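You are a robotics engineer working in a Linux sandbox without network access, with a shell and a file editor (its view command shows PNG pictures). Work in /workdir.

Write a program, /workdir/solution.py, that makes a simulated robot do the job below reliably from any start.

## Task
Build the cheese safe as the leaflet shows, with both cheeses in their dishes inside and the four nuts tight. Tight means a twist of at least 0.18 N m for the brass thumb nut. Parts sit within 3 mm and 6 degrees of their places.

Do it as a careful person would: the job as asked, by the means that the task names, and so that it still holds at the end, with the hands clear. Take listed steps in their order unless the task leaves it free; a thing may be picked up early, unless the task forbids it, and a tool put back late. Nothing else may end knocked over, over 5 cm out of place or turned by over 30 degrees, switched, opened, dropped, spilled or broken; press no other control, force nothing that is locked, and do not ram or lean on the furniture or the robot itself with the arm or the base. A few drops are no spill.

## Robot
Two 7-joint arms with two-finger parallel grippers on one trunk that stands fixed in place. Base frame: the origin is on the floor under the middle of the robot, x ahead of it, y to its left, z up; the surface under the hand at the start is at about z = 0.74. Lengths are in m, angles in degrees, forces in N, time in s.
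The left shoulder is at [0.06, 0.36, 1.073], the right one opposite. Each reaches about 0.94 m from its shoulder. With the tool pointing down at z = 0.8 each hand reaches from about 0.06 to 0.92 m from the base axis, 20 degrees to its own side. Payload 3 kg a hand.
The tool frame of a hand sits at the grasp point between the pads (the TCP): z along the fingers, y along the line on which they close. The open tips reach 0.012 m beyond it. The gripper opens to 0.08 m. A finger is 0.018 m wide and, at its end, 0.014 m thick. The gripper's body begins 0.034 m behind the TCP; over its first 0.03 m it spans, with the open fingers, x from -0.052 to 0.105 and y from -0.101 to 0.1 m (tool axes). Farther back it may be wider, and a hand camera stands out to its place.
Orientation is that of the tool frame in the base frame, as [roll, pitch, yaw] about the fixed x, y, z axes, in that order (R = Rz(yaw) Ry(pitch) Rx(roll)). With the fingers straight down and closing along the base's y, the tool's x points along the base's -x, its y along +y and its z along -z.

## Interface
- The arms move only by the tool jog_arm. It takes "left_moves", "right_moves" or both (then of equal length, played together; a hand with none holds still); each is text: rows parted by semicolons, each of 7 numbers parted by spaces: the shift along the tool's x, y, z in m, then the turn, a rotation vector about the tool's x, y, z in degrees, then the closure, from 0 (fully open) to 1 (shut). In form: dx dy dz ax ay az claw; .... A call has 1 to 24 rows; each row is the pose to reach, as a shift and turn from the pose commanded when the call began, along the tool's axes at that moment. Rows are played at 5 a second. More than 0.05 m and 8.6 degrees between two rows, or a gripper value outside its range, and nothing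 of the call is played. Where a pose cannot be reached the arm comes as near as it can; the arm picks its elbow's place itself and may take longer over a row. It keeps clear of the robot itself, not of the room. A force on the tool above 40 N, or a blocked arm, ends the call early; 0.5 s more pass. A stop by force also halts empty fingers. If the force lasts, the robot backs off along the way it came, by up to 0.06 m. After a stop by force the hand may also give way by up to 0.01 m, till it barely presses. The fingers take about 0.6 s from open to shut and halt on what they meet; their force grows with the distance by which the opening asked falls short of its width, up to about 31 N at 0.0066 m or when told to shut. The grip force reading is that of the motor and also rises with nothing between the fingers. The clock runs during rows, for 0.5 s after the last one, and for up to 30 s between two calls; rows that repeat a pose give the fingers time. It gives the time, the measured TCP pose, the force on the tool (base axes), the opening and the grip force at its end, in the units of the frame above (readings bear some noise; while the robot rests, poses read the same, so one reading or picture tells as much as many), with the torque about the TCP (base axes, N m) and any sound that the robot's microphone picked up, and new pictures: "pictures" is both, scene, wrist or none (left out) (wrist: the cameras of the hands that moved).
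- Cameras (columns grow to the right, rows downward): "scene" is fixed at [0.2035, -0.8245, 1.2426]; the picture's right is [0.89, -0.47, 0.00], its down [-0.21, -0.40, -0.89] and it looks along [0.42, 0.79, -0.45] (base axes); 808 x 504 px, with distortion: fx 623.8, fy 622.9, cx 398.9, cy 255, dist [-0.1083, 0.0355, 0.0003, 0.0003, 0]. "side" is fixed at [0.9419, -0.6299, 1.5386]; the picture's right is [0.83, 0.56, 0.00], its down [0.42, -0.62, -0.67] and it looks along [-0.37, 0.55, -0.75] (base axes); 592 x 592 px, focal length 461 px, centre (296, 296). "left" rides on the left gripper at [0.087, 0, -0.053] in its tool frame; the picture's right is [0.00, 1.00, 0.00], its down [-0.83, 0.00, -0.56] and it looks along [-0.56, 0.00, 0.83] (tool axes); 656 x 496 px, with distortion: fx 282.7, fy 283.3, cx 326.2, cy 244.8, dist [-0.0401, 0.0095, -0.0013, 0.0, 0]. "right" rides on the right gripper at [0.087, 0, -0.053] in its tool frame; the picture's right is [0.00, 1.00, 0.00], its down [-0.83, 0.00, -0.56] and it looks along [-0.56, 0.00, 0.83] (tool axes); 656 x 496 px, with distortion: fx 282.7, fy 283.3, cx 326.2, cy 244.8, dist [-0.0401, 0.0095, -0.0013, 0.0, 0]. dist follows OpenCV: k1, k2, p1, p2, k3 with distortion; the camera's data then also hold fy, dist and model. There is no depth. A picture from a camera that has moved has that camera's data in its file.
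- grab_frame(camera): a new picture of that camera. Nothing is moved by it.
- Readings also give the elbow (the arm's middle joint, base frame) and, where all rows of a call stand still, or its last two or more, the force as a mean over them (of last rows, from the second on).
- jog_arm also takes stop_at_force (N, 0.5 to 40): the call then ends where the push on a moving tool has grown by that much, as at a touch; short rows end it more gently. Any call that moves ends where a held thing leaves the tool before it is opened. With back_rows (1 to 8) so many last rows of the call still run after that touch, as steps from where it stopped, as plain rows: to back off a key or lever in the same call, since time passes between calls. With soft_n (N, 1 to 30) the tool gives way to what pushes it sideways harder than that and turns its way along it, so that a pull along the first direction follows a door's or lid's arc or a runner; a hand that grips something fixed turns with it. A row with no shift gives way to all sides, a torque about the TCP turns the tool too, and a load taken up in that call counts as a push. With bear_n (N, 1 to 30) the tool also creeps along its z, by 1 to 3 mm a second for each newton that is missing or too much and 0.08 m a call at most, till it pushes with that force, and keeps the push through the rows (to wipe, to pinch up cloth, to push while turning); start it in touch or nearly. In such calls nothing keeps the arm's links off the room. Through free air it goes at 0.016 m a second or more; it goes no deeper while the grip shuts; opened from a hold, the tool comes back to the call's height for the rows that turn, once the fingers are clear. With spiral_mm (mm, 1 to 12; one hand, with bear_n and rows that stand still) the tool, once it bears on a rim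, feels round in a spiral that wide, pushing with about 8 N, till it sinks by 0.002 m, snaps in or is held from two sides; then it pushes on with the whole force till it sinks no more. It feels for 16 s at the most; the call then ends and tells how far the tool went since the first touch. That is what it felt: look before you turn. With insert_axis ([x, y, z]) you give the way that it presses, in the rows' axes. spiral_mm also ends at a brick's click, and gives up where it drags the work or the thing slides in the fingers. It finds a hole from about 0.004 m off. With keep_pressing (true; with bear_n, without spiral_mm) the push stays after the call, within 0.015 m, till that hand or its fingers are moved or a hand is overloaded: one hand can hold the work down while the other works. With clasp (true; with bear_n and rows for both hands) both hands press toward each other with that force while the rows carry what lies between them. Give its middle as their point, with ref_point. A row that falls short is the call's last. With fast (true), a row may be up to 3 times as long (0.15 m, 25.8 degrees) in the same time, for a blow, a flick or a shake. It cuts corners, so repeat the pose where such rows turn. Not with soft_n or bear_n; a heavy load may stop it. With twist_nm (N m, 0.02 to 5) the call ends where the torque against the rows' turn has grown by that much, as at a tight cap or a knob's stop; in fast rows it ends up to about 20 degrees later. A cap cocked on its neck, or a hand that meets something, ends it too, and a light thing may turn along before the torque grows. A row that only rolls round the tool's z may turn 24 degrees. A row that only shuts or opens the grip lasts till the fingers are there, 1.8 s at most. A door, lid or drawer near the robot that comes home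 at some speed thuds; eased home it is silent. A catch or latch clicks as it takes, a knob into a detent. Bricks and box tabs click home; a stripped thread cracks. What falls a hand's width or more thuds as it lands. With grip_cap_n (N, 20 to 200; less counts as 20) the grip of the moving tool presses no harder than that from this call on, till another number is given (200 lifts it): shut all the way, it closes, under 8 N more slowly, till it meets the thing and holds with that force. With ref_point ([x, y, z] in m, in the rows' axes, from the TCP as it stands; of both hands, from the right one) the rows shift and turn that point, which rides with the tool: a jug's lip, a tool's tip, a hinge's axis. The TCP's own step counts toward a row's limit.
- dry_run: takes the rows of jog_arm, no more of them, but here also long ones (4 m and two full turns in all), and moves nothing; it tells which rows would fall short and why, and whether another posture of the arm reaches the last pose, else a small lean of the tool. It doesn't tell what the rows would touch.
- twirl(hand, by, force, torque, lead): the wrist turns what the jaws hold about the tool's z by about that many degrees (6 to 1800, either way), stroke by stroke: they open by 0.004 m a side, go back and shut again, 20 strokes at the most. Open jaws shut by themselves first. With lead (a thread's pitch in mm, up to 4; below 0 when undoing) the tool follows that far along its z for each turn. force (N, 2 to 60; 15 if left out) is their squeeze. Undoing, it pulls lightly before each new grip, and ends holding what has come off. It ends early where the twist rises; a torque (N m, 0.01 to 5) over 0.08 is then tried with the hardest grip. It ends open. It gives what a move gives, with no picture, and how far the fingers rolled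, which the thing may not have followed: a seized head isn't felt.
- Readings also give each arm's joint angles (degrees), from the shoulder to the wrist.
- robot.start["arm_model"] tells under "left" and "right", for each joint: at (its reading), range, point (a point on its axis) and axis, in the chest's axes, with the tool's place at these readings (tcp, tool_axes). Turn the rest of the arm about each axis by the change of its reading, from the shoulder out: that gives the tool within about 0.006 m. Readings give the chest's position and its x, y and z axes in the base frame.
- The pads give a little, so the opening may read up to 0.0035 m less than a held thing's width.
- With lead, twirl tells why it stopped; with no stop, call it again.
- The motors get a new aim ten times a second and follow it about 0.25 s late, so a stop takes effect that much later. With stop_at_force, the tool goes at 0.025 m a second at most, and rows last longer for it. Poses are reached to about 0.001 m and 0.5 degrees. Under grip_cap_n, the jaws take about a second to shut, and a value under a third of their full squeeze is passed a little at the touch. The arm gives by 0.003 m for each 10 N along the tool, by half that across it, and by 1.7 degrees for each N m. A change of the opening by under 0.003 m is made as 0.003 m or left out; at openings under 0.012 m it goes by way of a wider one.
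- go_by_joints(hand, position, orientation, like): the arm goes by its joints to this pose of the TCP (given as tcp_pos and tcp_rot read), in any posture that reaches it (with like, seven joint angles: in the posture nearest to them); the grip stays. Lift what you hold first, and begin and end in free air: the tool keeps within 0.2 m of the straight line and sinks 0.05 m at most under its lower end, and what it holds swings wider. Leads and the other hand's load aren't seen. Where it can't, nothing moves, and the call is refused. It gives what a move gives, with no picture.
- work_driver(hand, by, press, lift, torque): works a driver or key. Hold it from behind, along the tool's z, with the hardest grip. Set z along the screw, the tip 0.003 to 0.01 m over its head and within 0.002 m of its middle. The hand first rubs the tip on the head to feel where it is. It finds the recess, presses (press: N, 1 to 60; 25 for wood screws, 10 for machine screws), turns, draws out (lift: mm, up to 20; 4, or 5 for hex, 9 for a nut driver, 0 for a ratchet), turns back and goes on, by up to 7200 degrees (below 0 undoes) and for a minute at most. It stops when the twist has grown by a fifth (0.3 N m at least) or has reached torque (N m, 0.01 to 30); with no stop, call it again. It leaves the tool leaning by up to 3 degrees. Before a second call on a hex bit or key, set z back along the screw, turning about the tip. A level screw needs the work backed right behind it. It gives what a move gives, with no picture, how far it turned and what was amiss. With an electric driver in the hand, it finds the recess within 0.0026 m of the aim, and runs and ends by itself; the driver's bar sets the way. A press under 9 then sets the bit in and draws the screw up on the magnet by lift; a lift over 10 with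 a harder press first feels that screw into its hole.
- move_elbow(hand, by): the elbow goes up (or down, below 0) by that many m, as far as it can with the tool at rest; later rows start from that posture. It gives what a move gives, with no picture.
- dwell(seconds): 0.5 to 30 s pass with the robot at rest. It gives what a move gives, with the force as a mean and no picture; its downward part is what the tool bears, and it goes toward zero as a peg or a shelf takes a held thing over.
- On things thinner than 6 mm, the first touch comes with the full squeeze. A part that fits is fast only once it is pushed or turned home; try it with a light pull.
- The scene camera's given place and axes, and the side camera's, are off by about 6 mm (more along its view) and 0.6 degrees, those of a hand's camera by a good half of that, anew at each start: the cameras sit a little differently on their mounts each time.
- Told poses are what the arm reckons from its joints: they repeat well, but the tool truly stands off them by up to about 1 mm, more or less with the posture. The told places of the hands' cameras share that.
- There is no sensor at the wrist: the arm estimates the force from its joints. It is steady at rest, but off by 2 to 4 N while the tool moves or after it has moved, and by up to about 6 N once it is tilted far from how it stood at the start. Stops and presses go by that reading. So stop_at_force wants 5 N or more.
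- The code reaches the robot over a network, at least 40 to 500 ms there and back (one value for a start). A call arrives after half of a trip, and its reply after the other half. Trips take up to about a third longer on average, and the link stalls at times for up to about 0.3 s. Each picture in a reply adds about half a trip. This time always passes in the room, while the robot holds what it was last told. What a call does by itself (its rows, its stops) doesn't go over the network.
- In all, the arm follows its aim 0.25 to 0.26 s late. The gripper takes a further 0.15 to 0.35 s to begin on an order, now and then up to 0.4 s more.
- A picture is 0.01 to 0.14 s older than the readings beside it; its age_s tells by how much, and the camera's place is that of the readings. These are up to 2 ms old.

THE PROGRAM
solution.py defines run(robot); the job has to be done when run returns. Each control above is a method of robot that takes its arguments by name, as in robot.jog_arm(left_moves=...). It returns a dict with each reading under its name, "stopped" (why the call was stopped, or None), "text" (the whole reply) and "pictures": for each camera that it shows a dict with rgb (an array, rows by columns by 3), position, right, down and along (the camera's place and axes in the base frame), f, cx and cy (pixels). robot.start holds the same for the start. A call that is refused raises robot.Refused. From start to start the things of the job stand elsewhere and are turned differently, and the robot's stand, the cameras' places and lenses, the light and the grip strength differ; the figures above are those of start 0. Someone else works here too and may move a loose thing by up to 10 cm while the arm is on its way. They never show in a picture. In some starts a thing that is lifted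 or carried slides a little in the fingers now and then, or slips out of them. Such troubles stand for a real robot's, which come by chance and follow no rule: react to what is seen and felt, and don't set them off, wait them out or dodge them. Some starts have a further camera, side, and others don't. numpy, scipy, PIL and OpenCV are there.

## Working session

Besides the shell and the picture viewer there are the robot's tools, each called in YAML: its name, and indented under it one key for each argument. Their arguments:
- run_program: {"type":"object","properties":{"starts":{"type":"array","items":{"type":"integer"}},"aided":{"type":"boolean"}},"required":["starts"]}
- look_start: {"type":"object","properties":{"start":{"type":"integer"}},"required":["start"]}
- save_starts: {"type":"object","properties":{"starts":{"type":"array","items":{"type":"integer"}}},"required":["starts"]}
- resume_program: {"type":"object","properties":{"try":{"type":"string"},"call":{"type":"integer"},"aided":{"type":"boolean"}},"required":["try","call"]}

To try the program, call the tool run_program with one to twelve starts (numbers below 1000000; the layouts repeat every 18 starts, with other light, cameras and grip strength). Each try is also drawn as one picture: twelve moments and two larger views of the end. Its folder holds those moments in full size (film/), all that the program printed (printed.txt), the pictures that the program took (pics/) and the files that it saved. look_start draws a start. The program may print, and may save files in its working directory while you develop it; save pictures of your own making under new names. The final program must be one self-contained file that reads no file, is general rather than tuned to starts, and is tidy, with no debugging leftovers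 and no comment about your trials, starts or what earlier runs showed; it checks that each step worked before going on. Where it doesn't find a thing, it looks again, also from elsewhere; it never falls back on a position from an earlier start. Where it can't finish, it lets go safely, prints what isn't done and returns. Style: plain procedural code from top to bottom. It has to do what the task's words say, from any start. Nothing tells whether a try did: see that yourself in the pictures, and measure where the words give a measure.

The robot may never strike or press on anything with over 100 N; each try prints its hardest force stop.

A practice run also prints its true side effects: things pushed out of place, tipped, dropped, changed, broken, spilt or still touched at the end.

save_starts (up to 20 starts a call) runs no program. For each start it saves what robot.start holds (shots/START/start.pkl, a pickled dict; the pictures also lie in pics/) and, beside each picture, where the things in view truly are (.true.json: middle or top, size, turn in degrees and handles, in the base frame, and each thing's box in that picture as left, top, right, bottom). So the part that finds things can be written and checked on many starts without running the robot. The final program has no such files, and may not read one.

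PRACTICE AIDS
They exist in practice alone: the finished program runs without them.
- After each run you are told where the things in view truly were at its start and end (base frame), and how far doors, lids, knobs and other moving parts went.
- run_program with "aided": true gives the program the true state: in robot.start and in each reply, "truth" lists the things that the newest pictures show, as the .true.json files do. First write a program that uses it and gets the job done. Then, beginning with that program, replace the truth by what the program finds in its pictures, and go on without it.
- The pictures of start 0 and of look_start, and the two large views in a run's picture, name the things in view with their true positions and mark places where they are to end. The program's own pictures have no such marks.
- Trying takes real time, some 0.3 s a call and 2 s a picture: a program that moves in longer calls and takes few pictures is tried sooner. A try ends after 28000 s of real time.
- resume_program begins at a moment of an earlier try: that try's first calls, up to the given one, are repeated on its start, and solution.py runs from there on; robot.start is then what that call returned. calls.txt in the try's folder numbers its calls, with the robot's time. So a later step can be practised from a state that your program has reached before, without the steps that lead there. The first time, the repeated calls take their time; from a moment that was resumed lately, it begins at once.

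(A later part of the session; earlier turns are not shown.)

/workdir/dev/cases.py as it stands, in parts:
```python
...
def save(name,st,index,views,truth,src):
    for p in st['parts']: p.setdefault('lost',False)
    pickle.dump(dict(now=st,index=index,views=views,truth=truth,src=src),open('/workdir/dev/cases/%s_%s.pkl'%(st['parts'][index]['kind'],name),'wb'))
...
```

```bash
cd /workdir && sed -n 1660,2146p solution.py
```

```text
    for part in parts(done=True):
        part["pose"] = motion @ part["pose"]
    now["base"] = motion @ now["base"]


def cores(group):
    """The parts' boxes, shrunk so that they don't hide their own outlines."""
    return [(frame, half - 0.0025) for frame, half in bodies(group)]


def find_safe(view, solids=()):
    """Measures the safe, first where it was last seen and then further around. Returns whether it was found."""
    roofs = parts("roof", True)
    shape, before = (roof_outline, roofs[0]["pose"]) if roofs else (safe_outline, now["base"])
    level = pose_of((*before[:2, 3], TABLE + ROOF_TOP * len(roofs)), yaw_of(before))
    for wide in (False, True):
        guess = scan_wide([view], shape, level, solids) if wide else level
        motion = guess @ inverse(level)
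        hiding = [(motion @ frame, half) for frame, half in cores(parts("nut" if roofs else None, True))] + list(solids)
        pose, share = fit([view], shape, scan_near([view], shape, guess, 0.008, 1, hiding),
                          (0.002, 0.002, 0.001, 0, 0, 1), (3, 2, 1.5), hiding)
        if share > 0.5:
            move_safe(pose @ inverse(before))
            if roofs:
                play_in_holes = (0.0007, 0.0007, 0, 0, 0, 0.3)
                now["base"] = fit([view], tips_outline, now["base"], play_in_holes, (3, 2, 1.5), hiding)[0]
            return True
    return False


def over_safe(hand, goal, height, aim=(-0.38, 0, 0.92), short=0.0):
    """The tool at this height, turned as at the goal, where its camera's aim falls this short of the safe's middle."""
    pose = raised(goal, height)
    eye, aim = apply(pose, now["mount"][hand][:3, 3]), pose[:3, :3] @ aim
    seen = eye + aim * (TABLE + DISH_FLOOR + CHEESE_HEIGHT - eye[2]) / aim[2]
    return within_reach(hand, shifted(pose, (now["base"][:3, 3] - seen + short * pose[:3, 0]) * (1, 1, 0)))


def inspect(hand, pose):
    """Measures the safe with the empty hand over it, turned as at the pose. Returns the view, or None."""
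    now["opening"][hand] = OPEN
    for height in (0.27, 0.36):
        before = now["base"]
        goal = over_safe(hand, tool_pose(pose[:3, 3], heading(pose)), TABLE + height)
        if gap(tool(hand), before) < 0.15:
            move(hand, within_reach(hand, raised(tool(hand), TABLE + 0.21), 0.003), goal, settle=1)
        else:
            travel(hand, goal)
        view = look(hand)
        if find_safe(view) and (height > 0.3 or gap(now["base"], before) < 0.03):
            return view
    return None


# ---------------------------------------------------------------- taking a part

ATTEMPTS, DRAGS = 12, 3


def lower(hand, goal, contacts=(), way=UP):
    """Goes down the way to the goal till it touches, slowly around the heights over it at which that may happen."""
    offset = (tool(hand) - goal)[:3, 3]
    path, height = [], offset @ way
    if np.linalg.norm(offset - height * way) > 0.01:
        return False
    while height > 0 or not path:
        slow = any(-0.006 < height - contact < 0.008 for contact in contacts)
        height = max(0.0, height - (0.002 if slow else 0.005))
        path.append(shifted(goal, height * way))
    return play({hand: path}, stop_at_force=TOUCH) and distance(tool(hand), goal) < 0.004


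def press_on(hand, goal):
    """Lowers the fingertips onto what they should meet at the goal and presses lightly. Returns whether they met it."""
    lower(hand, shifted(goal, -0.005 * UP), (0.005, 0.012))
    return -0.004 < (tool(hand) - goal)[2, 3] < 0.008 and move(hand, shifted(tool(hand), -0.0012 * UP), settle=1)


def holding(hand, across):
    return abs(width(hand) - across + 0.001) < 0.003


def still_holding(plan):
    play({plan["hand"]: [tool(plan["hand"])] * 3})
    return holding(plan["hand"], plan["grip"]["width"])


def let_go(hand, opening):
    set_fingers(hand, opening)
    move(hand, within_reach(hand, shifted(tool(hand), 0.03 * unit(UP - tool(hand)[:3, 2])), 0.003), stride=0.015)


def viewpoint(part, plan):
    """Where the hand stops to look before it takes the part. A panel shows best from a little aside."""
    hand, pick = plan["hand"], part["pose"] @ plan["pick"]
    aside = pick[:3, 1] * np.sign(pick[:3, 1] @ (now["shoulder"][hand] - pick[:3, 3]))
    poses = [shifted(pick, HOVER * UP + 0.025 * aside), shifted(pick, HOVER * UP)]
    roomy = clearances(hand, poses[:1], plan["grip"]["opening"], obstacles()).min() > 0.005
    return within_reach(hand, poses[0] if part["kind"] in FLAT and roomy else poses[1], 0.003)


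def grasp(part, plan):
    """From the viewpoint, takes hold of the part and draws it up. Returns whether it came along."""
    kind, hand, grip, goal = part["kind"], plan["hand"], plan["grip"], part["pose"] @ plan["pick"]
    way = unit(UP - goal[2, 1] * goal[:3, 1])
    way = UP if grip["shallow"] else way
    if (move(hand, shifted(goal, 0.025 * way), settle=2, stop_at_force=2 * TOUCH)
            and (press_on(hand, goal) if grip["shallow"] else lower(hand, goal, way=way))):
        set_fingers(hand, 0.0, grip_cap_n=20 if kind == "cheese" else 200)
        if (holding(hand, grip["width"]) and move(hand, shifted(goal, 0.03 * UP), stride=0.01)
                and move(hand, shifted(goal, LIFT[kind] * UP))):
            return True
        if still_holding(plan):
            lower(hand, goal)
    let_go(hand, grip["opening"])
    part["lost"] = True
    return False


def take(part, plan):
    """Looks at the part from close by and picks it up. Returns False if it isn't as planned, or didn't come along."""
    kind, hand, before = part["kind"], plan["hand"], part["pose"]
    now["opening"][hand] = plan["grip"]["opening"]
    now["tried"].append((hand, plan["grip"]["key"]))
    if not travel(hand, viewpoint(part, plan)):
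        now["tried"] += now["tried"][-1:] * 2
        return False
    view = look(hand)
    pose, share = standing(kind, [view], before, obstacles(part), 0.003 if kind == "board" else 0.008)
    part["lost"] = share < (0.35 if kind == "board" or len(now["tried"]) > 2 else 0.45)
    if part["lost"]:
        return False
    if kind == "post" and lean_of(pose) < 30:
        pose = grooves_along_xy([view], pose)
        pose = right_way_up(view, pose) if gap(pose, part["home"]) > 0.005 else pose
    part["pose"] = pose
    return (pose[:3, :3] * before[:3, :3]).sum(0).min() > 0.9 and grasp(part, plan)


# ---------------------------------------------------------------- putting a part down

# The heights at which the parts first meet the safe as they come down.
ENTRY = {"cheese": DISH_RIM, "post": ROD_TOP, "panel": PLATE_TOP + POST_LENGTH, "board": PLATE_TOP + POST_LENGTH,
         "roof": ROD_TOP, "nut": ROD_TOP}


def load_of(kind, held):
    """Points around the held part's underside, in the tool's frame."""
    return apply(held, footprint(0.02) / 0.02 * (*HALVES[kind], 0) - HEIGHTS[kind] * UP)


def in_hand(view, kind, held):
    """The pose of the held part in the tool's frame. It may have slid or swung between the pads."""
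    frame, outline, turn = view["tool"], moved(OUTLINES[kind], held), 0 if kind in ROUND else 0.5
    swings = [frame @ turned(y=pitch) for pitch in (range(-12, 13) if kind in FLAT else range(-9, 10, 3))]
    slides = np.array(list(itertools.product(np.arange(-8, 9), [0], np.arange(-3, 11)))) @ frame[:3, :3].T / 1000
    near, far = (fit([view], outline, guess, (0.002, 0.0005, 0.002, turn, 2, turn), (6, 3, 2, 1.5))
                 for guess in (frame, scan([view], outline, swings, slides, spread=2)))
    return inverse(frame) @ (far if far[1] > near[1] + 0.15 else near)[0] @ held


def bring_down(hand, goal, contacts, feel):
    """Lowers the held part. With feel, the hand searches around at each rim it meets. Returns whether it got down."""
    aim, felt = goal, np.inf
    for _ in range(3):
        lower(hand, shifted(aim, -0.001 * UP), contacts)
        if tool(hand)[2, 3] - goal[2, 3] < 0.003:
            return True
        if not feel or tool(hand)[2, 3] > felt - 0.002 or width(hand) < 0.002:
            break
        play({hand: [tool(hand)] * 2}, bear_n=8, spiral_mm=4, insert_axis=(-tool(hand)[2, :3]).tolist())
        if gap(tool(hand), goal) > 0.005 or tool(hand)[2, 3] < goal[2, 3] - 0.005:
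            break
        aim, felt = shifted(goal, (tool(hand) - goal)[:3, 3] * (1, 1, 0)), tool(hand)[2, 3]
    return False


def set_down(part, plan, target):
    """Carries the held part to the target, or as near as it gets, and lets go. Returns whether it stands there."""
    kind, hand = part["kind"], plan["hand"]
    above = within_reach(hand, shifted(target @ inverse(plan["held"]), LIFT[kind] * UP), 0.003)
    load = load_of(kind, plan["held"])
    if holding(hand, plan["grip"]["width"]) and (travel(hand, above, load) or still_holding(plan)):
        plan["held"] = in_hand(look(hand), kind, plan["held"])
        goal = target @ inverse(plan["held"])
        move(hand, shifted(goal, (LIFT[kind] - 0.02) * UP), settle=1)
        if still_holding(plan):
            below = shifted(tool(hand), (goal - tool(hand))[2, 3] * UP)
            bring_down(hand, goal if gap(goal, below) < 0.005 else below, (0.002, 0.025), kind in FLAT)
    pose = tool(hand) @ plan["held"]
    part["lost"] = distance(pose, target) > 0.003 or lean_of(target) > 10 or not still_holding(plan)
    part["pose"] = pose if part["lost"] else target
    let_go(hand, plan["grip"]["opening"])
    return not part["lost"]


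def corner_first(seat, held, entry):
    """Tool poses that bring one lower corner of a panel into its groove, then swing the other one in."""
    end = np.sign(held[0, 0])
    corner = pose_of((end * PANEL_HALF, 0, -PANEL_HEIGHT))
    steps = ((-0.003, 0.012, 4), (-0.003, -0.006, 4), (0.002, -0.006, 4), (0.002, -0.008, 0), (0, -0.02, 0))
    return [seat @ corner @ nudge((end * out, 0, entry + height, 0, end * np.radians(pitch), 0))
            @ inverse(corner) @ inverse(held) for out, height, pitch in steps]


def insert(kind, hand, seat, held, feel):
    """Lowers the held part into its seat. Returns whether it got all the way down."""
    goal, entry = seat @ inverse(held), TABLE + ENTRY[kind] + HEIGHTS[kind] - seat[2, 3]
    way = corner_first(seat, held, entry) if kind in FLAT else [shifted(goal, (entry + 0.012) * UP)]
    if not move(hand, raised(way[0], tool(hand)[2, 3]), way[0], settle=1):
        return False
    if way[1:] and not move(hand, *way[1:], stride=0.002, stop_at_force=TOUCH):
        return False
    return bring_down(hand, goal, (entry, 0.004), feel) or kind in FLAT and tool(hand)[2, 3] - goal[2, 3] < 0.006


def watch_pose(kind, hand, above, held):
    """Where the hand stops to see the safe and its load. A panel's lower corner shows best against a cheese."""
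    if kind in FLAT:
        corner = apply(held, (np.sign(held[0, 0]) * PANEL_HALF, 0, -PANEL_HEIGHT))
        return over_safe(hand, above, 0.0, corner - now["mount"][hand][:3, 3], 0.048)
    return above if kind == "roof" else over_safe(hand, above, TABLE + 0.26 * (kind == "nut"))


def put(part, plan, seat):
    """Brings the held part to a seat, given in the base's frame. Returns whether it went in."""
    kind, hand = part["kind"], plan["hand"]
    rise = max(ROD_TOP, ROOF_TOP + HANDLE_HEIGHT * (kind == "nut")) + HEIGHTS[kind] - seat[2, 3] + 0.025
    for attempt in range(3):
        above = shifted(now["base"] @ seat @ inverse(plan["held"]), rise * UP)
        watch = watch_pose(kind, hand, above, plan["held"])
        if attempt:
            arrived = move(hand, raised(tool(hand), above[2, 3]), stride=0.01) and move(hand, watch, settle=1)
        else:
            arrived = travel(hand, watch, load_of(kind, plan["held"]))
        if arrived:
            view, feel = look(hand), attempt > 0 and kind not in ("cheese", *FLAT)
            plan["held"] = in_hand(view, kind, plan["held"])
            if ((kind == "roof" or find_safe(view, body(kind, tool(hand) @ plan["held"])))
                    and insert(kind, hand, now["base"] @ seat, plan["held"], feel)
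                    and holding(hand, plan["grip"]["width"])):
                return True
        if not still_holding(plan):
            return False
    move(hand, raised(tool(hand), above[2, 3]), stride=0.01)
    return False


def to_seat(part, plan):
    """Picks the part up and puts it into the plan's seat, or else back to where it was."""
    seat = inverse(now["base"]) @ plan["target"]
    if take(part, plan):
        origin = part["pose"] @ plan["pick"] @ plan["held"]
        if put(part, plan, seat):
            let_go(plan["hand"], plan["grip"]["opening"])
            part["pose"] = now["base"] @ seat
        else:
            set_down(part, plan, origin)


def seat_of(kind, pose):
    """The free seat that a part at this pose is in, or None."""
    for seat in free_seats(kind):
        turn = wrap(yaw_of(pose) - yaw_of(seat), SYMMETRY[kind])
        if gap(pose, seat) < 0.003 and distance(pose, seat) < 0.004 and lean_of(pose) < 6 and abs(turn) < 8:
            return seat
    return None


def sits(part):
    """If the part should be in a seat, looks whether it is. Then it counts as done."""
    kind, hand, seat = part["kind"], nearest_hand(part["pose"]), seat_of(part["kind"], part["pose"])
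    if seat is None:
        return False
    part["pose"], part["done"] = seat, True
    view, solids = inspect(hand, tool(hand)), cores(parts(done=True))
    part["done"] = False
    if view is not None:
        doubt = (0.002 * (kind not in FLAT), 0.002, 0.002, 0, 0, 2 * (kind not in ROUND))
        pose, share = fit([view], OUTLINES[kind], part["pose"], doubt, (6, 3, 2, 1.5), solids)
        pose = grooves_along_xy([view], pose) if kind == "post" else pose
        part["done"] = share > (0.5 if kind == "nut" else 0.3) and seat_of(kind, pose) is not None
        part["pose"] = part["pose"] if part["done"] else pose
    return part["done"]


def plan_to_ease(part, keep_clear=()):
    """A plan that leaves the part where it is easier to take: upright if that can be done, or else lying."""
    kind = part["kind"]
    if kind in FLAT:
        slots = [home for home in empty_homes(part) if gap(home, part["pose"]) > 0.01]
        for _ in range(2):
            if plan := plan_for(part, slots, grips(kind)) or plan_for(part, resting_poses(part, 0), grips(kind)):
                return plan
            part["pose"] = part["pose"] @ flip_of(kind)
        return None
    slants = [slant for slant in (0, 90, 180) if abs(slant - lean_of(part["pose"]) + 45) < 90]
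    plans = (plan_for(part, resting_poses(part, slant, keep_clear), grips(kind)) for slant in slants)
    return next((plan for plan in plans if plan), None)


def drag(part):
    """Presses on a part that the fingers can't get round, and slides it toward more room. Returns False if it can't."""
    plan = plan_to_drag(part)
    if plan:
        hand, goal, shift = plan
        now["opening"][hand] = 0.0
        if travel(hand, within_reach(hand, shifted(goal, HOVER * UP), 0.003)) and press_on(hand, goal):
            move(hand, shifted(tool(hand), shift), stride=0.005, stop_at_force=2 * TOUCH)
        part["pose"], part["lost"] = shifted(part["pose"], (tool(hand) - goal)[:3, 3] * (1, 1, 0)), True
        let_go(hand, 0.0)
    return bool(plan)


def fit_part(part):
    """Takes a part to a free seat, by way of the table if need be. Returns whether it sits there."""
    kind, now["tried"], drags = part["kind"], [], 0
    for attempt in itertools.count():
        if part["lost"] and not find_again(part):
            return False
        if sits(part) or attempt == ATTEMPTS:
            return part["done"]
        if kind == "roof":
            inspect(min(HANDS, key=lambda hand: gap(rest_pose(hand), part["pose"])), tool_pose(UP, 0))
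        if plan := plan_for(part, free_seats(kind), upright_grips(kind)):
            to_seat(part, plan)
        elif plan := plan_to_ease(part):
            if take(part, plan):
                set_down(part, plan, plan["target"])
        elif drags < DRAGS and drag(part):
            drags += 1
        else:
            return False


# ---------------------------------------------------------------- making room

def set_aside(part, keep_clear=()):
    """Moves a part to a free place on the table. Returns whether it got there."""
    now["tried"] = []
    for _ in range(ATTEMPTS):
        plan = plan_to_ease(part, keep_clear)
        if plan and take(part, plan) and set_down(part, plan, plan["target"]):
            return True
        if not plan or part["lost"] and not find_again(part):
            break
    return False


def slide_base(place):
    """Slides the base toward the place by the rims of its dishes, where these meet."""
    pinches = [tool_pose((0, 0, DISH_FLOOR + 0.0135 + 0.002 * (tilt != 0)), yaw, tilt)
               for yaw in (90, 270) for tilt in TILTS[:5]]
    options = []
    for hand in HANDS:
        poses = [now["base"] @ pinch for pinch in pinches]
        costs = (pose_costs(hand, poses, 0.03, obstacles(), 0.1)
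                 + pose_costs(hand, [place @ pinch for pinch in pinches], 0.03, now["fixtures"] + bodies(parts()), 0.1))
        options += [(cost, hand, pinch) for cost, pinch in zip(costs, pinches)]
    cost, hand, pinch = min(options, key=lambda option: option[0])
    if not np.isfinite(cost) or inspect(hand, now["base"] @ pinch) is None:
        return
    goal = now["base"] @ pinch
    now["opening"][hand] = 0.03
    above = within_reach(hand, raised(goal, TABLE + 0.2))
    if move(hand, above, shifted(goal, 0.025 * UP), settle=1) and lower(hand, goal):
        set_fingers(hand, 0.0, grip_cap_n=200)
        if holding(hand, 0.01):
            move(hand, shifted(goal, (place - now["base"])[:3, 3] * (1, 1, 0)), stride=0.01, stop_at_force=25)
            move_safe(pose_of((tool(hand) - goal)[:3, 3] * (1, 1, 0)))
    let_go(hand, 0.03)
    inspect(hand, tool(hand))


def arrange():
    """Brings the base within easy reach of both hands, and moves parts that are in its way or would be shut in."""
    stuck = []
    for _ in range(6):
        shift = best_shift(stuck)
        if not shift.any():
            break
        blocking = next(([part] for part in in_the_way(shift) if not set_aside(part, swept(shift))), [])
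        if not blocking:
            slide_base(shifted(now["base"], shift))
        stuck = stuck + blocking if blocking else []
    for part in parts("roof") + parts("nut"):
        if trouble_beside(now["base"], ways_to_take(part)) > AWKWARD:
            set_aside(part)


# ---------------------------------------------------------------- tightening a nut

TWIST, PROOF_TWIST = 0.3, 0.24


def screw_down(hand, twist, turn):
    """Turns the nut between the fingers, by that much at most. Returns whether it came to bear the twist."""
    while turn > 6 and tool(hand)[2, 3] > TABLE + ROOF_TOP + FINGER_TIP and width(hand) > 2 * NUT_COLLAR:
        now["reply"] = now["robot"].twirl(hand=hand, by=min(turn, 1800), lead=1000 * NUT_PITCH, torque=twist, force=30)
        if now["reply"]["stopped"]:
            return "twist" in now["reply"]["stopped"] and width(hand) > 2 * NUT_COLLAR
        turn -= max(240, abs(now["reply"]["fingers rolled"]))
    return False


def tighten(nut, twist):
    """Screws a nut down its rod. Returns whether it bore the twist and is seen to be down on the roof.

    A nut that neither bears the twist nor shows on its rod counts as lost.
    """
    corner = CORNERS[np.argmin(np.linalg.norm(apply(now["base"], CORNERS) - nut["pose"][:3, 3], axis=1))]
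    top = nut["pose"][:3, 3] + 0.0005 * UP
    poses = {hand: tool_pose(top, bearing(hand, top) - 45 * SIDE[hand]) for hand in HANDS}
    costs = {hand: pose_costs(hand, poses[hand], 0.045, [], 0.05)[0] for hand in HANDS}
    hand = min(HANDS, key=lambda hand: costs[hand] + 3 * gap(tool(hand), nut["pose"]))
    straighten(hand)
    if gap(tool(hand), now["base"]) > 0.15 and inspect(hand, poses[hand]) is None:
        return False
    down = pose_of(corner + (ROOF_TOP + NUT_HEIGHT) * UP)
    above = (nut["pose"] - now["base"] @ down)[2, 3]
    turn = 240 + 360 * above / NUT_PITCH * (above > 0.002)
    goal = shifted(poses[hand], (apply(now["base"], corner) - top) * (1, 1, 0))
    now["opening"][hand] = 0.045
    tight = (move(hand, shifted(goal, 0.04 * UP), shifted(goal, 0.02 * UP), settle=1) and lower(hand, goal)
             and screw_down(hand, twist, turn))
    unwind(hand)
    let_go(hand, 0.045)
    view = inspect(hand, tool(hand))
    if view is None:
        return False
    down = now["base"] @ down
    pose, share = fit([view], nut_outline, scan([view], nut_outline, [down], np.arange(-2, 12)[:, None] * 0.001 * UP),
                      (0.0007, 0.0007, 0.002, 0, 0, 0), (3, 2, 1.5))
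    nut["pose"] = shifted(down, (pose - down)[2, 3] * UP)
    if not tight and share < 0.42:
        nut["done"], nut["lost"] = False, True
    return tight and share > 0.42 and (pose - down)[2, 3] < 0.0035

# ---------------------------------------------------------------- the job

STEPS = {"cheese": "cheeses", "post": "corner posts", "board": "back board", "panel": "gauze panels", "roof": "roof",
         "nut": "thumb nuts"}


def begin(robot):
    start = robot.start
    now.update(robot=robot, reply=start, parts=[], fixtures=[], tried=[], tight=0)
    now["opening"] = {hand: OPEN for hand in HANDS}
    now["ends"] = {hand: NEAREST_END for hand in HANDS}
    now["balance"] = {hand: np.ones(3, np.float32) for hand in HANDS}
    now["shoulder"] = {hand: np.add(start["arm_model"][hand]["point"][0], start["chest position"]) for hand in HANDS}
    now["mount"] = {hand: inverse(tool(hand)) @ camera_pose(start["pictures"][hand]) for hand in HANDS}


def build():
    """Follows the leaflet's steps as far as they succeed. A part that fails gets further turns after the others."""
    for kind in STEPS:
        for part in parts(kind) * 3:
            if not part["done"] and fit_part(part) and kind == "nut":
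                tighten(part, TWIST)
        if parts(kind, False):
            break
    now["tight"] = sum(any(nut["done"] and tighten(nut, PROOF_TWIST) for _ in range(3)) for nut in parts("nut"))


def withdraw(hand):
    """Lowers what the hand may still hold till it rests on something, lets go of it and takes the hand clear."""
    if now["opening"][hand] == 0 and width(hand) > 0.003:
        lower(hand, shifted(tool(hand), (TABLE + FINGER_TIP - tool(hand)[2, 3]) * UP))
        let_go(hand, min(OPEN, width(hand) + 0.02))
    rest(hand)


def run(robot):
    begin(robot)
    try:
        if survey(robot.start):
            arrange()
            build()
    except robot.Refused as reason:
        print("The robot refused a call:", reason)
    for hand in HANDS:
        withdraw(hand)
    undone = [name for kind, name in STEPS.items() if parts(kind, False) or not parts(kind)]
    if now["tight"] < len(CORNERS):
        undone.append("tightening %d of the nuts" % (len(CORNERS) - now["tight"]))
    print("Not done: " + ", ".join(undone) if undone else "The cheese safe is built.")
```

```bash
cd /workdir && python -c "
from PIL import Image, ImageDraw
names=['198_left','210_left','212_left','216_left','220_left','223_left','227_left','230_left','233_left']
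W=Image.new('RGB',(656*3,496*3))
for i,n in enumerate(names):
    im=Image.open(f'runs/048_start833/pics/{n}.png').convert('RGB'); ImageDraw.Draw(im).text((5,5),n,fill='yellow'); W.paste(im,(656*(i%3),496*(i//3)))
W.resize((1476,1116)).save('m833.png')"; ls dev; sed -n 1,80p dev/tail.py
```

```text
a.png
b.png
build.sh
bundle.py
c.png
cases
cases.py
cmp.py
common.py
drop_half.py
dropper.py
e1.py
e2.py
e20.py
e21.py
e3.py
e4.py
e5.py
ed.py
ex_flip.py
fake.py
geom.py
hunts_a.pkl
hunts_b.pkl
hunts_c.pkl
l1.txt
l2.txt
leaf.pkl
lib0.py
loc_a.txt
loc_b.txt
m_left0.png
m_left1.png
m_right0.png
m_right1.png
m_scene0.png
m_scene1.png
mk_fake.py
mkcases.py
mkdrop.py
notwirl.py
off.py
oldloc
plans.py
show.py
sv.py
t1.py
t2.py
t_pic.py
t_survey.py
t_tight.py
tab.py
tab.txt
tail.py
tw.py
v.png
v2.png
w1.py
w2.py
w3.py
w4.py
x1.py
x10.py
x11.py
x12.py
x13.py
x14.py
x15.py
x16.py
x17.py
x18.py
x19.py
x19b.py
x2.py
x20.py
x21.py
x3.py
x4.py
x4_after.txt
x4_after2.txt
x4_before.txt
x5.py
x6.py
x7.py
x8.py
x9.py
y1.py
y2.py
y3.py
y4.py
y5.py
y6.py
z1.py
z10.py
z11.py
z12.py
z13.py
z14.py
z2.py
z3.py
z4.py
z5.py
z6.py
z7.py
z9.py


# ===== dev tail =====
import pickle, copy, sys, time as _time
np.set_printoptions(precision=1, suppress=True, linewidth=200)
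DEV = {'n': 0, 'views': 0, 'grasp': (0, None)}
def say(*a): print('[%d]' % DEV['n'], *a, file=DEV.setdefault('log', None) or DEV.__setitem__('log', open('log.txt', 'w', buffering=1)) or DEV['log'])
def event(*a): say('EVENT', *a); DEV.setdefault('events', []).append('[%d] ' % DEV['n'] + ' '.join(map(str, a)))
class Spy:
    def __init__(s, r): s._r = r; s.start = r.start; s.Refused = r.Refused
    def __getattr__(s, name):
        f = getattr(s._r, name)
        def g(**k):
            DEV['n'] += 1
            r = f(**k)
            if r.get('truth'): DEV['truth'] = r['truth']
            if 'grip_cap_n' in k: DEV['grasp'] = (r['time'], DEV.get('kind'))
            st = r.get('stopped')
            if st:
                if 'left the tool' in st or 'left the' in st: event('SLIP', DEV['grasp'][1], '%.1fs' % (r['time'] - DEV['grasp'][0]), [np.array(r[h + '_tcp_pos']) * 1e3 for h in HANDS if h + '_moves' in k]); say(st)
                elif 'as much as was asked' in st or 'twist' in st: say(name, 'stop:', st[:70], {q: r[q] for q in ('fingers rolled',) if q in r})
                else: event(name, 'STOPPED', st[:150])
            extra = [l for l in r['text'].split('\n') if not l.startswith(('time', 'left_', 'right_', 'chest', 'stops so', 'stopped', 'truth')) and 'joints allow a turn' not in l[:40]]
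            if name == 'go_by_joints': say('STRAIGHTEN', k['hand'], np.round(now['reply'][k['hand'] + '_joint angles']), np.round(r[k['hand'] + '_joint angles']))
            if any('leant' in l for l in extra): event(extra)
            for h in HANDS:
                if h + '_moves' in k or k.get('hand') == h:
                    open('track.txt', 'a').write('%d %s %s t=%.1f p %s rot %s w %.1f F %s elbow %s q %s\n' % (DEV['n'], sys._getframe(2).f_code.co_name, h[0], r['time'], np.array(r[h + '_tcp_pos']) * 1e3, np.array(r[h + '_tcp_rot']), r[h + '_gripper_width'] * 1e3, np.array(r[h + '_ft_force']), np.round(np.array(r[h + '_elbow']) * 1e3).astype(int), np.round(r[h + '_joint angles']).astype(int)))
            if extra and name != 'grab_frame': say(name, extra[:4].__repr__()[:300])
            return r
        return g
def state():
    return copy.deepcopy({k: v for k, v in now.items() if k not in ('robot', 'reply', 'margin')})
_look = look
def look(name):
    v = _look(name); DEV['views'] += 1
    d = dict(v); d['rgb'] = v['rgb'].astype(np.float16); d['now'] = state(); d['call'] = DEV['n']; d['truth'] = DEV.get('truth')
    f = sys._getframe(1)
    if f.f_code.co_name in ('inspect', 'look_over'): f = f.f_back
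    d['caller'] = f.f_code.co_name; L = f.f_locals
    d['locals'] = copy.deepcopy({k: L[k] for k in ('kind', 'held', 'seat', 'part', 'plan', 'target') if k in L})
    pickle.dump(d, open('v%03d.pkl' % DEV['n'], 'wb'))
    return v
_fit = fit
def fit(views, shape, pose, doubt, *a, **k):
    p, q = _fit(views, shape, pose, doubt, *a, **k)
    if (len(views) == 1 or k.get('calibrate')) and sys._getframe(1).f_code.co_name != 'better':
        d = inverse(pose) @ p
        say('   fit %s/%s share %.2f d %s rot %s at %s' % (sys._getframe(1).f_code.co_name, getattr(shape, '__name__', ''), q, d[:3, 3] * 1e3, Rotation.from_matrix(d[:3, :3]).as_rotvec(degrees=True), p[:3, 3] * 1e3))
    return p, q
def checkpoint(label=''):
    d = state(); d['margin'] = now.get('margin'); d['n'] = DEV['n']
    if d['margin'] is not None: d['margin'] = d['margin'].astype(np.float16)
    pickle.dump(d, open('cp%03d.pkl' % DEV['n'], 'wb')); say('CHECKPOINT %s t=%.0f' % (label, now['reply']['time']))
def watch(name, before=None, after=None):
    f = globals().get(name)
    if f is None: return
    def g(*a, **k):
        if before: before(*a, **k)
        r = f(*a, **k)
        if after: after(r, *a, **k)
        return r
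    g.__name__ = name; globals()[name] = g
for _n in ('fit_part', 'set_aside', 'tighten'): watch(_n, lambda part, *a, _n=_n, **k: (DEV.update(kind=part['kind'], part=part, stage=_n), checkpoint(_n + ' ' + part['kind'])), lambda r, part, *a, _n=_n, **k: r or event(_n, part['kind'], 'FAILED'))
watch('arrange', lambda: checkpoint('arrange'))
watch('slide_base', lambda s: (DEV.update(kind='base'), say('slide', (s - now['base'])[:3, 3] * 1e3)))
watch('take', lambda part, p: say('  plan', part['kind'], p['hand'], p['grip']['yaw'], p['grip']['tilt'], p['grip']['key'], round(p['cost'], 1), 'tool tilt %.0f -> %.0f' % (tilt_of(part['pose'] @ p['pick']), tilt_of(p['target'] @ p['grip']['pose'])), 'target', p['target'][:3, 3] * 1e3, 'lean %.0f' % lean_of(p['target'])))
watch('plan_to_ease', None, lambda p, part, *a: event('ease', part['kind'], 'lean %.0f' % lean_of(part['pose']), p and '-> %.0f cost %.1f' % (lean_of(p['target']), p['cost'])))
watch('plan_to_drag', None, lambda r, part: event('drag', part['kind'], r and (r[0], 'tilt %.0f' % tilt_of(r[1]), r[2][:2] * 1e3)))
watch('best_fit', None, lambda r, *a: say('  best_fit %.2f' % r[1]))
watch('grasp', None, lambda r, part, plan: r or event('grasp failed', part['kind']))
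watch('find_again', lambda part, *a: (event('find_again', part['kind'], part['pose'][:3, 3] * 1e3), checkpoint('find_again')), lambda r, part, *a: event('  ->', r, (part['pose'] @ middle_of(part['kind']))[:3, 3] * 1e3, 'lean %.0f' % lean_of(part['pose']), [(t['centre'], t['tilt']) for t in [true_near(part['kind'], part['pose'][:3, 3])] if t]))
watch('insert', None, lambda r, kind, hand, seat, held, feel: (say if r else event)('  insert', kind, r, (tool(hand) - seat @ inverse(held))[:3, 3] * 1e3, force(hand)))
watch('set_down', lambda part, *a: say('set_down', part['kind']), lambda r, part, plan, t: say('  set_down', r, (tool(plan['hand']) @ plan['held'] - t)[:3, 3] * 1e3))
TRUE = {'cheese': 'cured', 'post': 'post', 'panel': 'gauze', 'board': 'board', 'roof': 'roof', 'nut': 'nut', 'base': 'safe base'}
def true_near(kind, p):
    ts = [t for t in DEV.get('truth') or [] if TRUE[kind] in t['name']]
    return min(ts, key=lambda t: np.linalg.norm(t['centre'] - p), default=None)
def middle(kind): return np.array([0, 0, 0.008 if kind == 'roof' else -HEIGHTS[kind] / 2])
def after_in_hand(h, view, kind, held):
```

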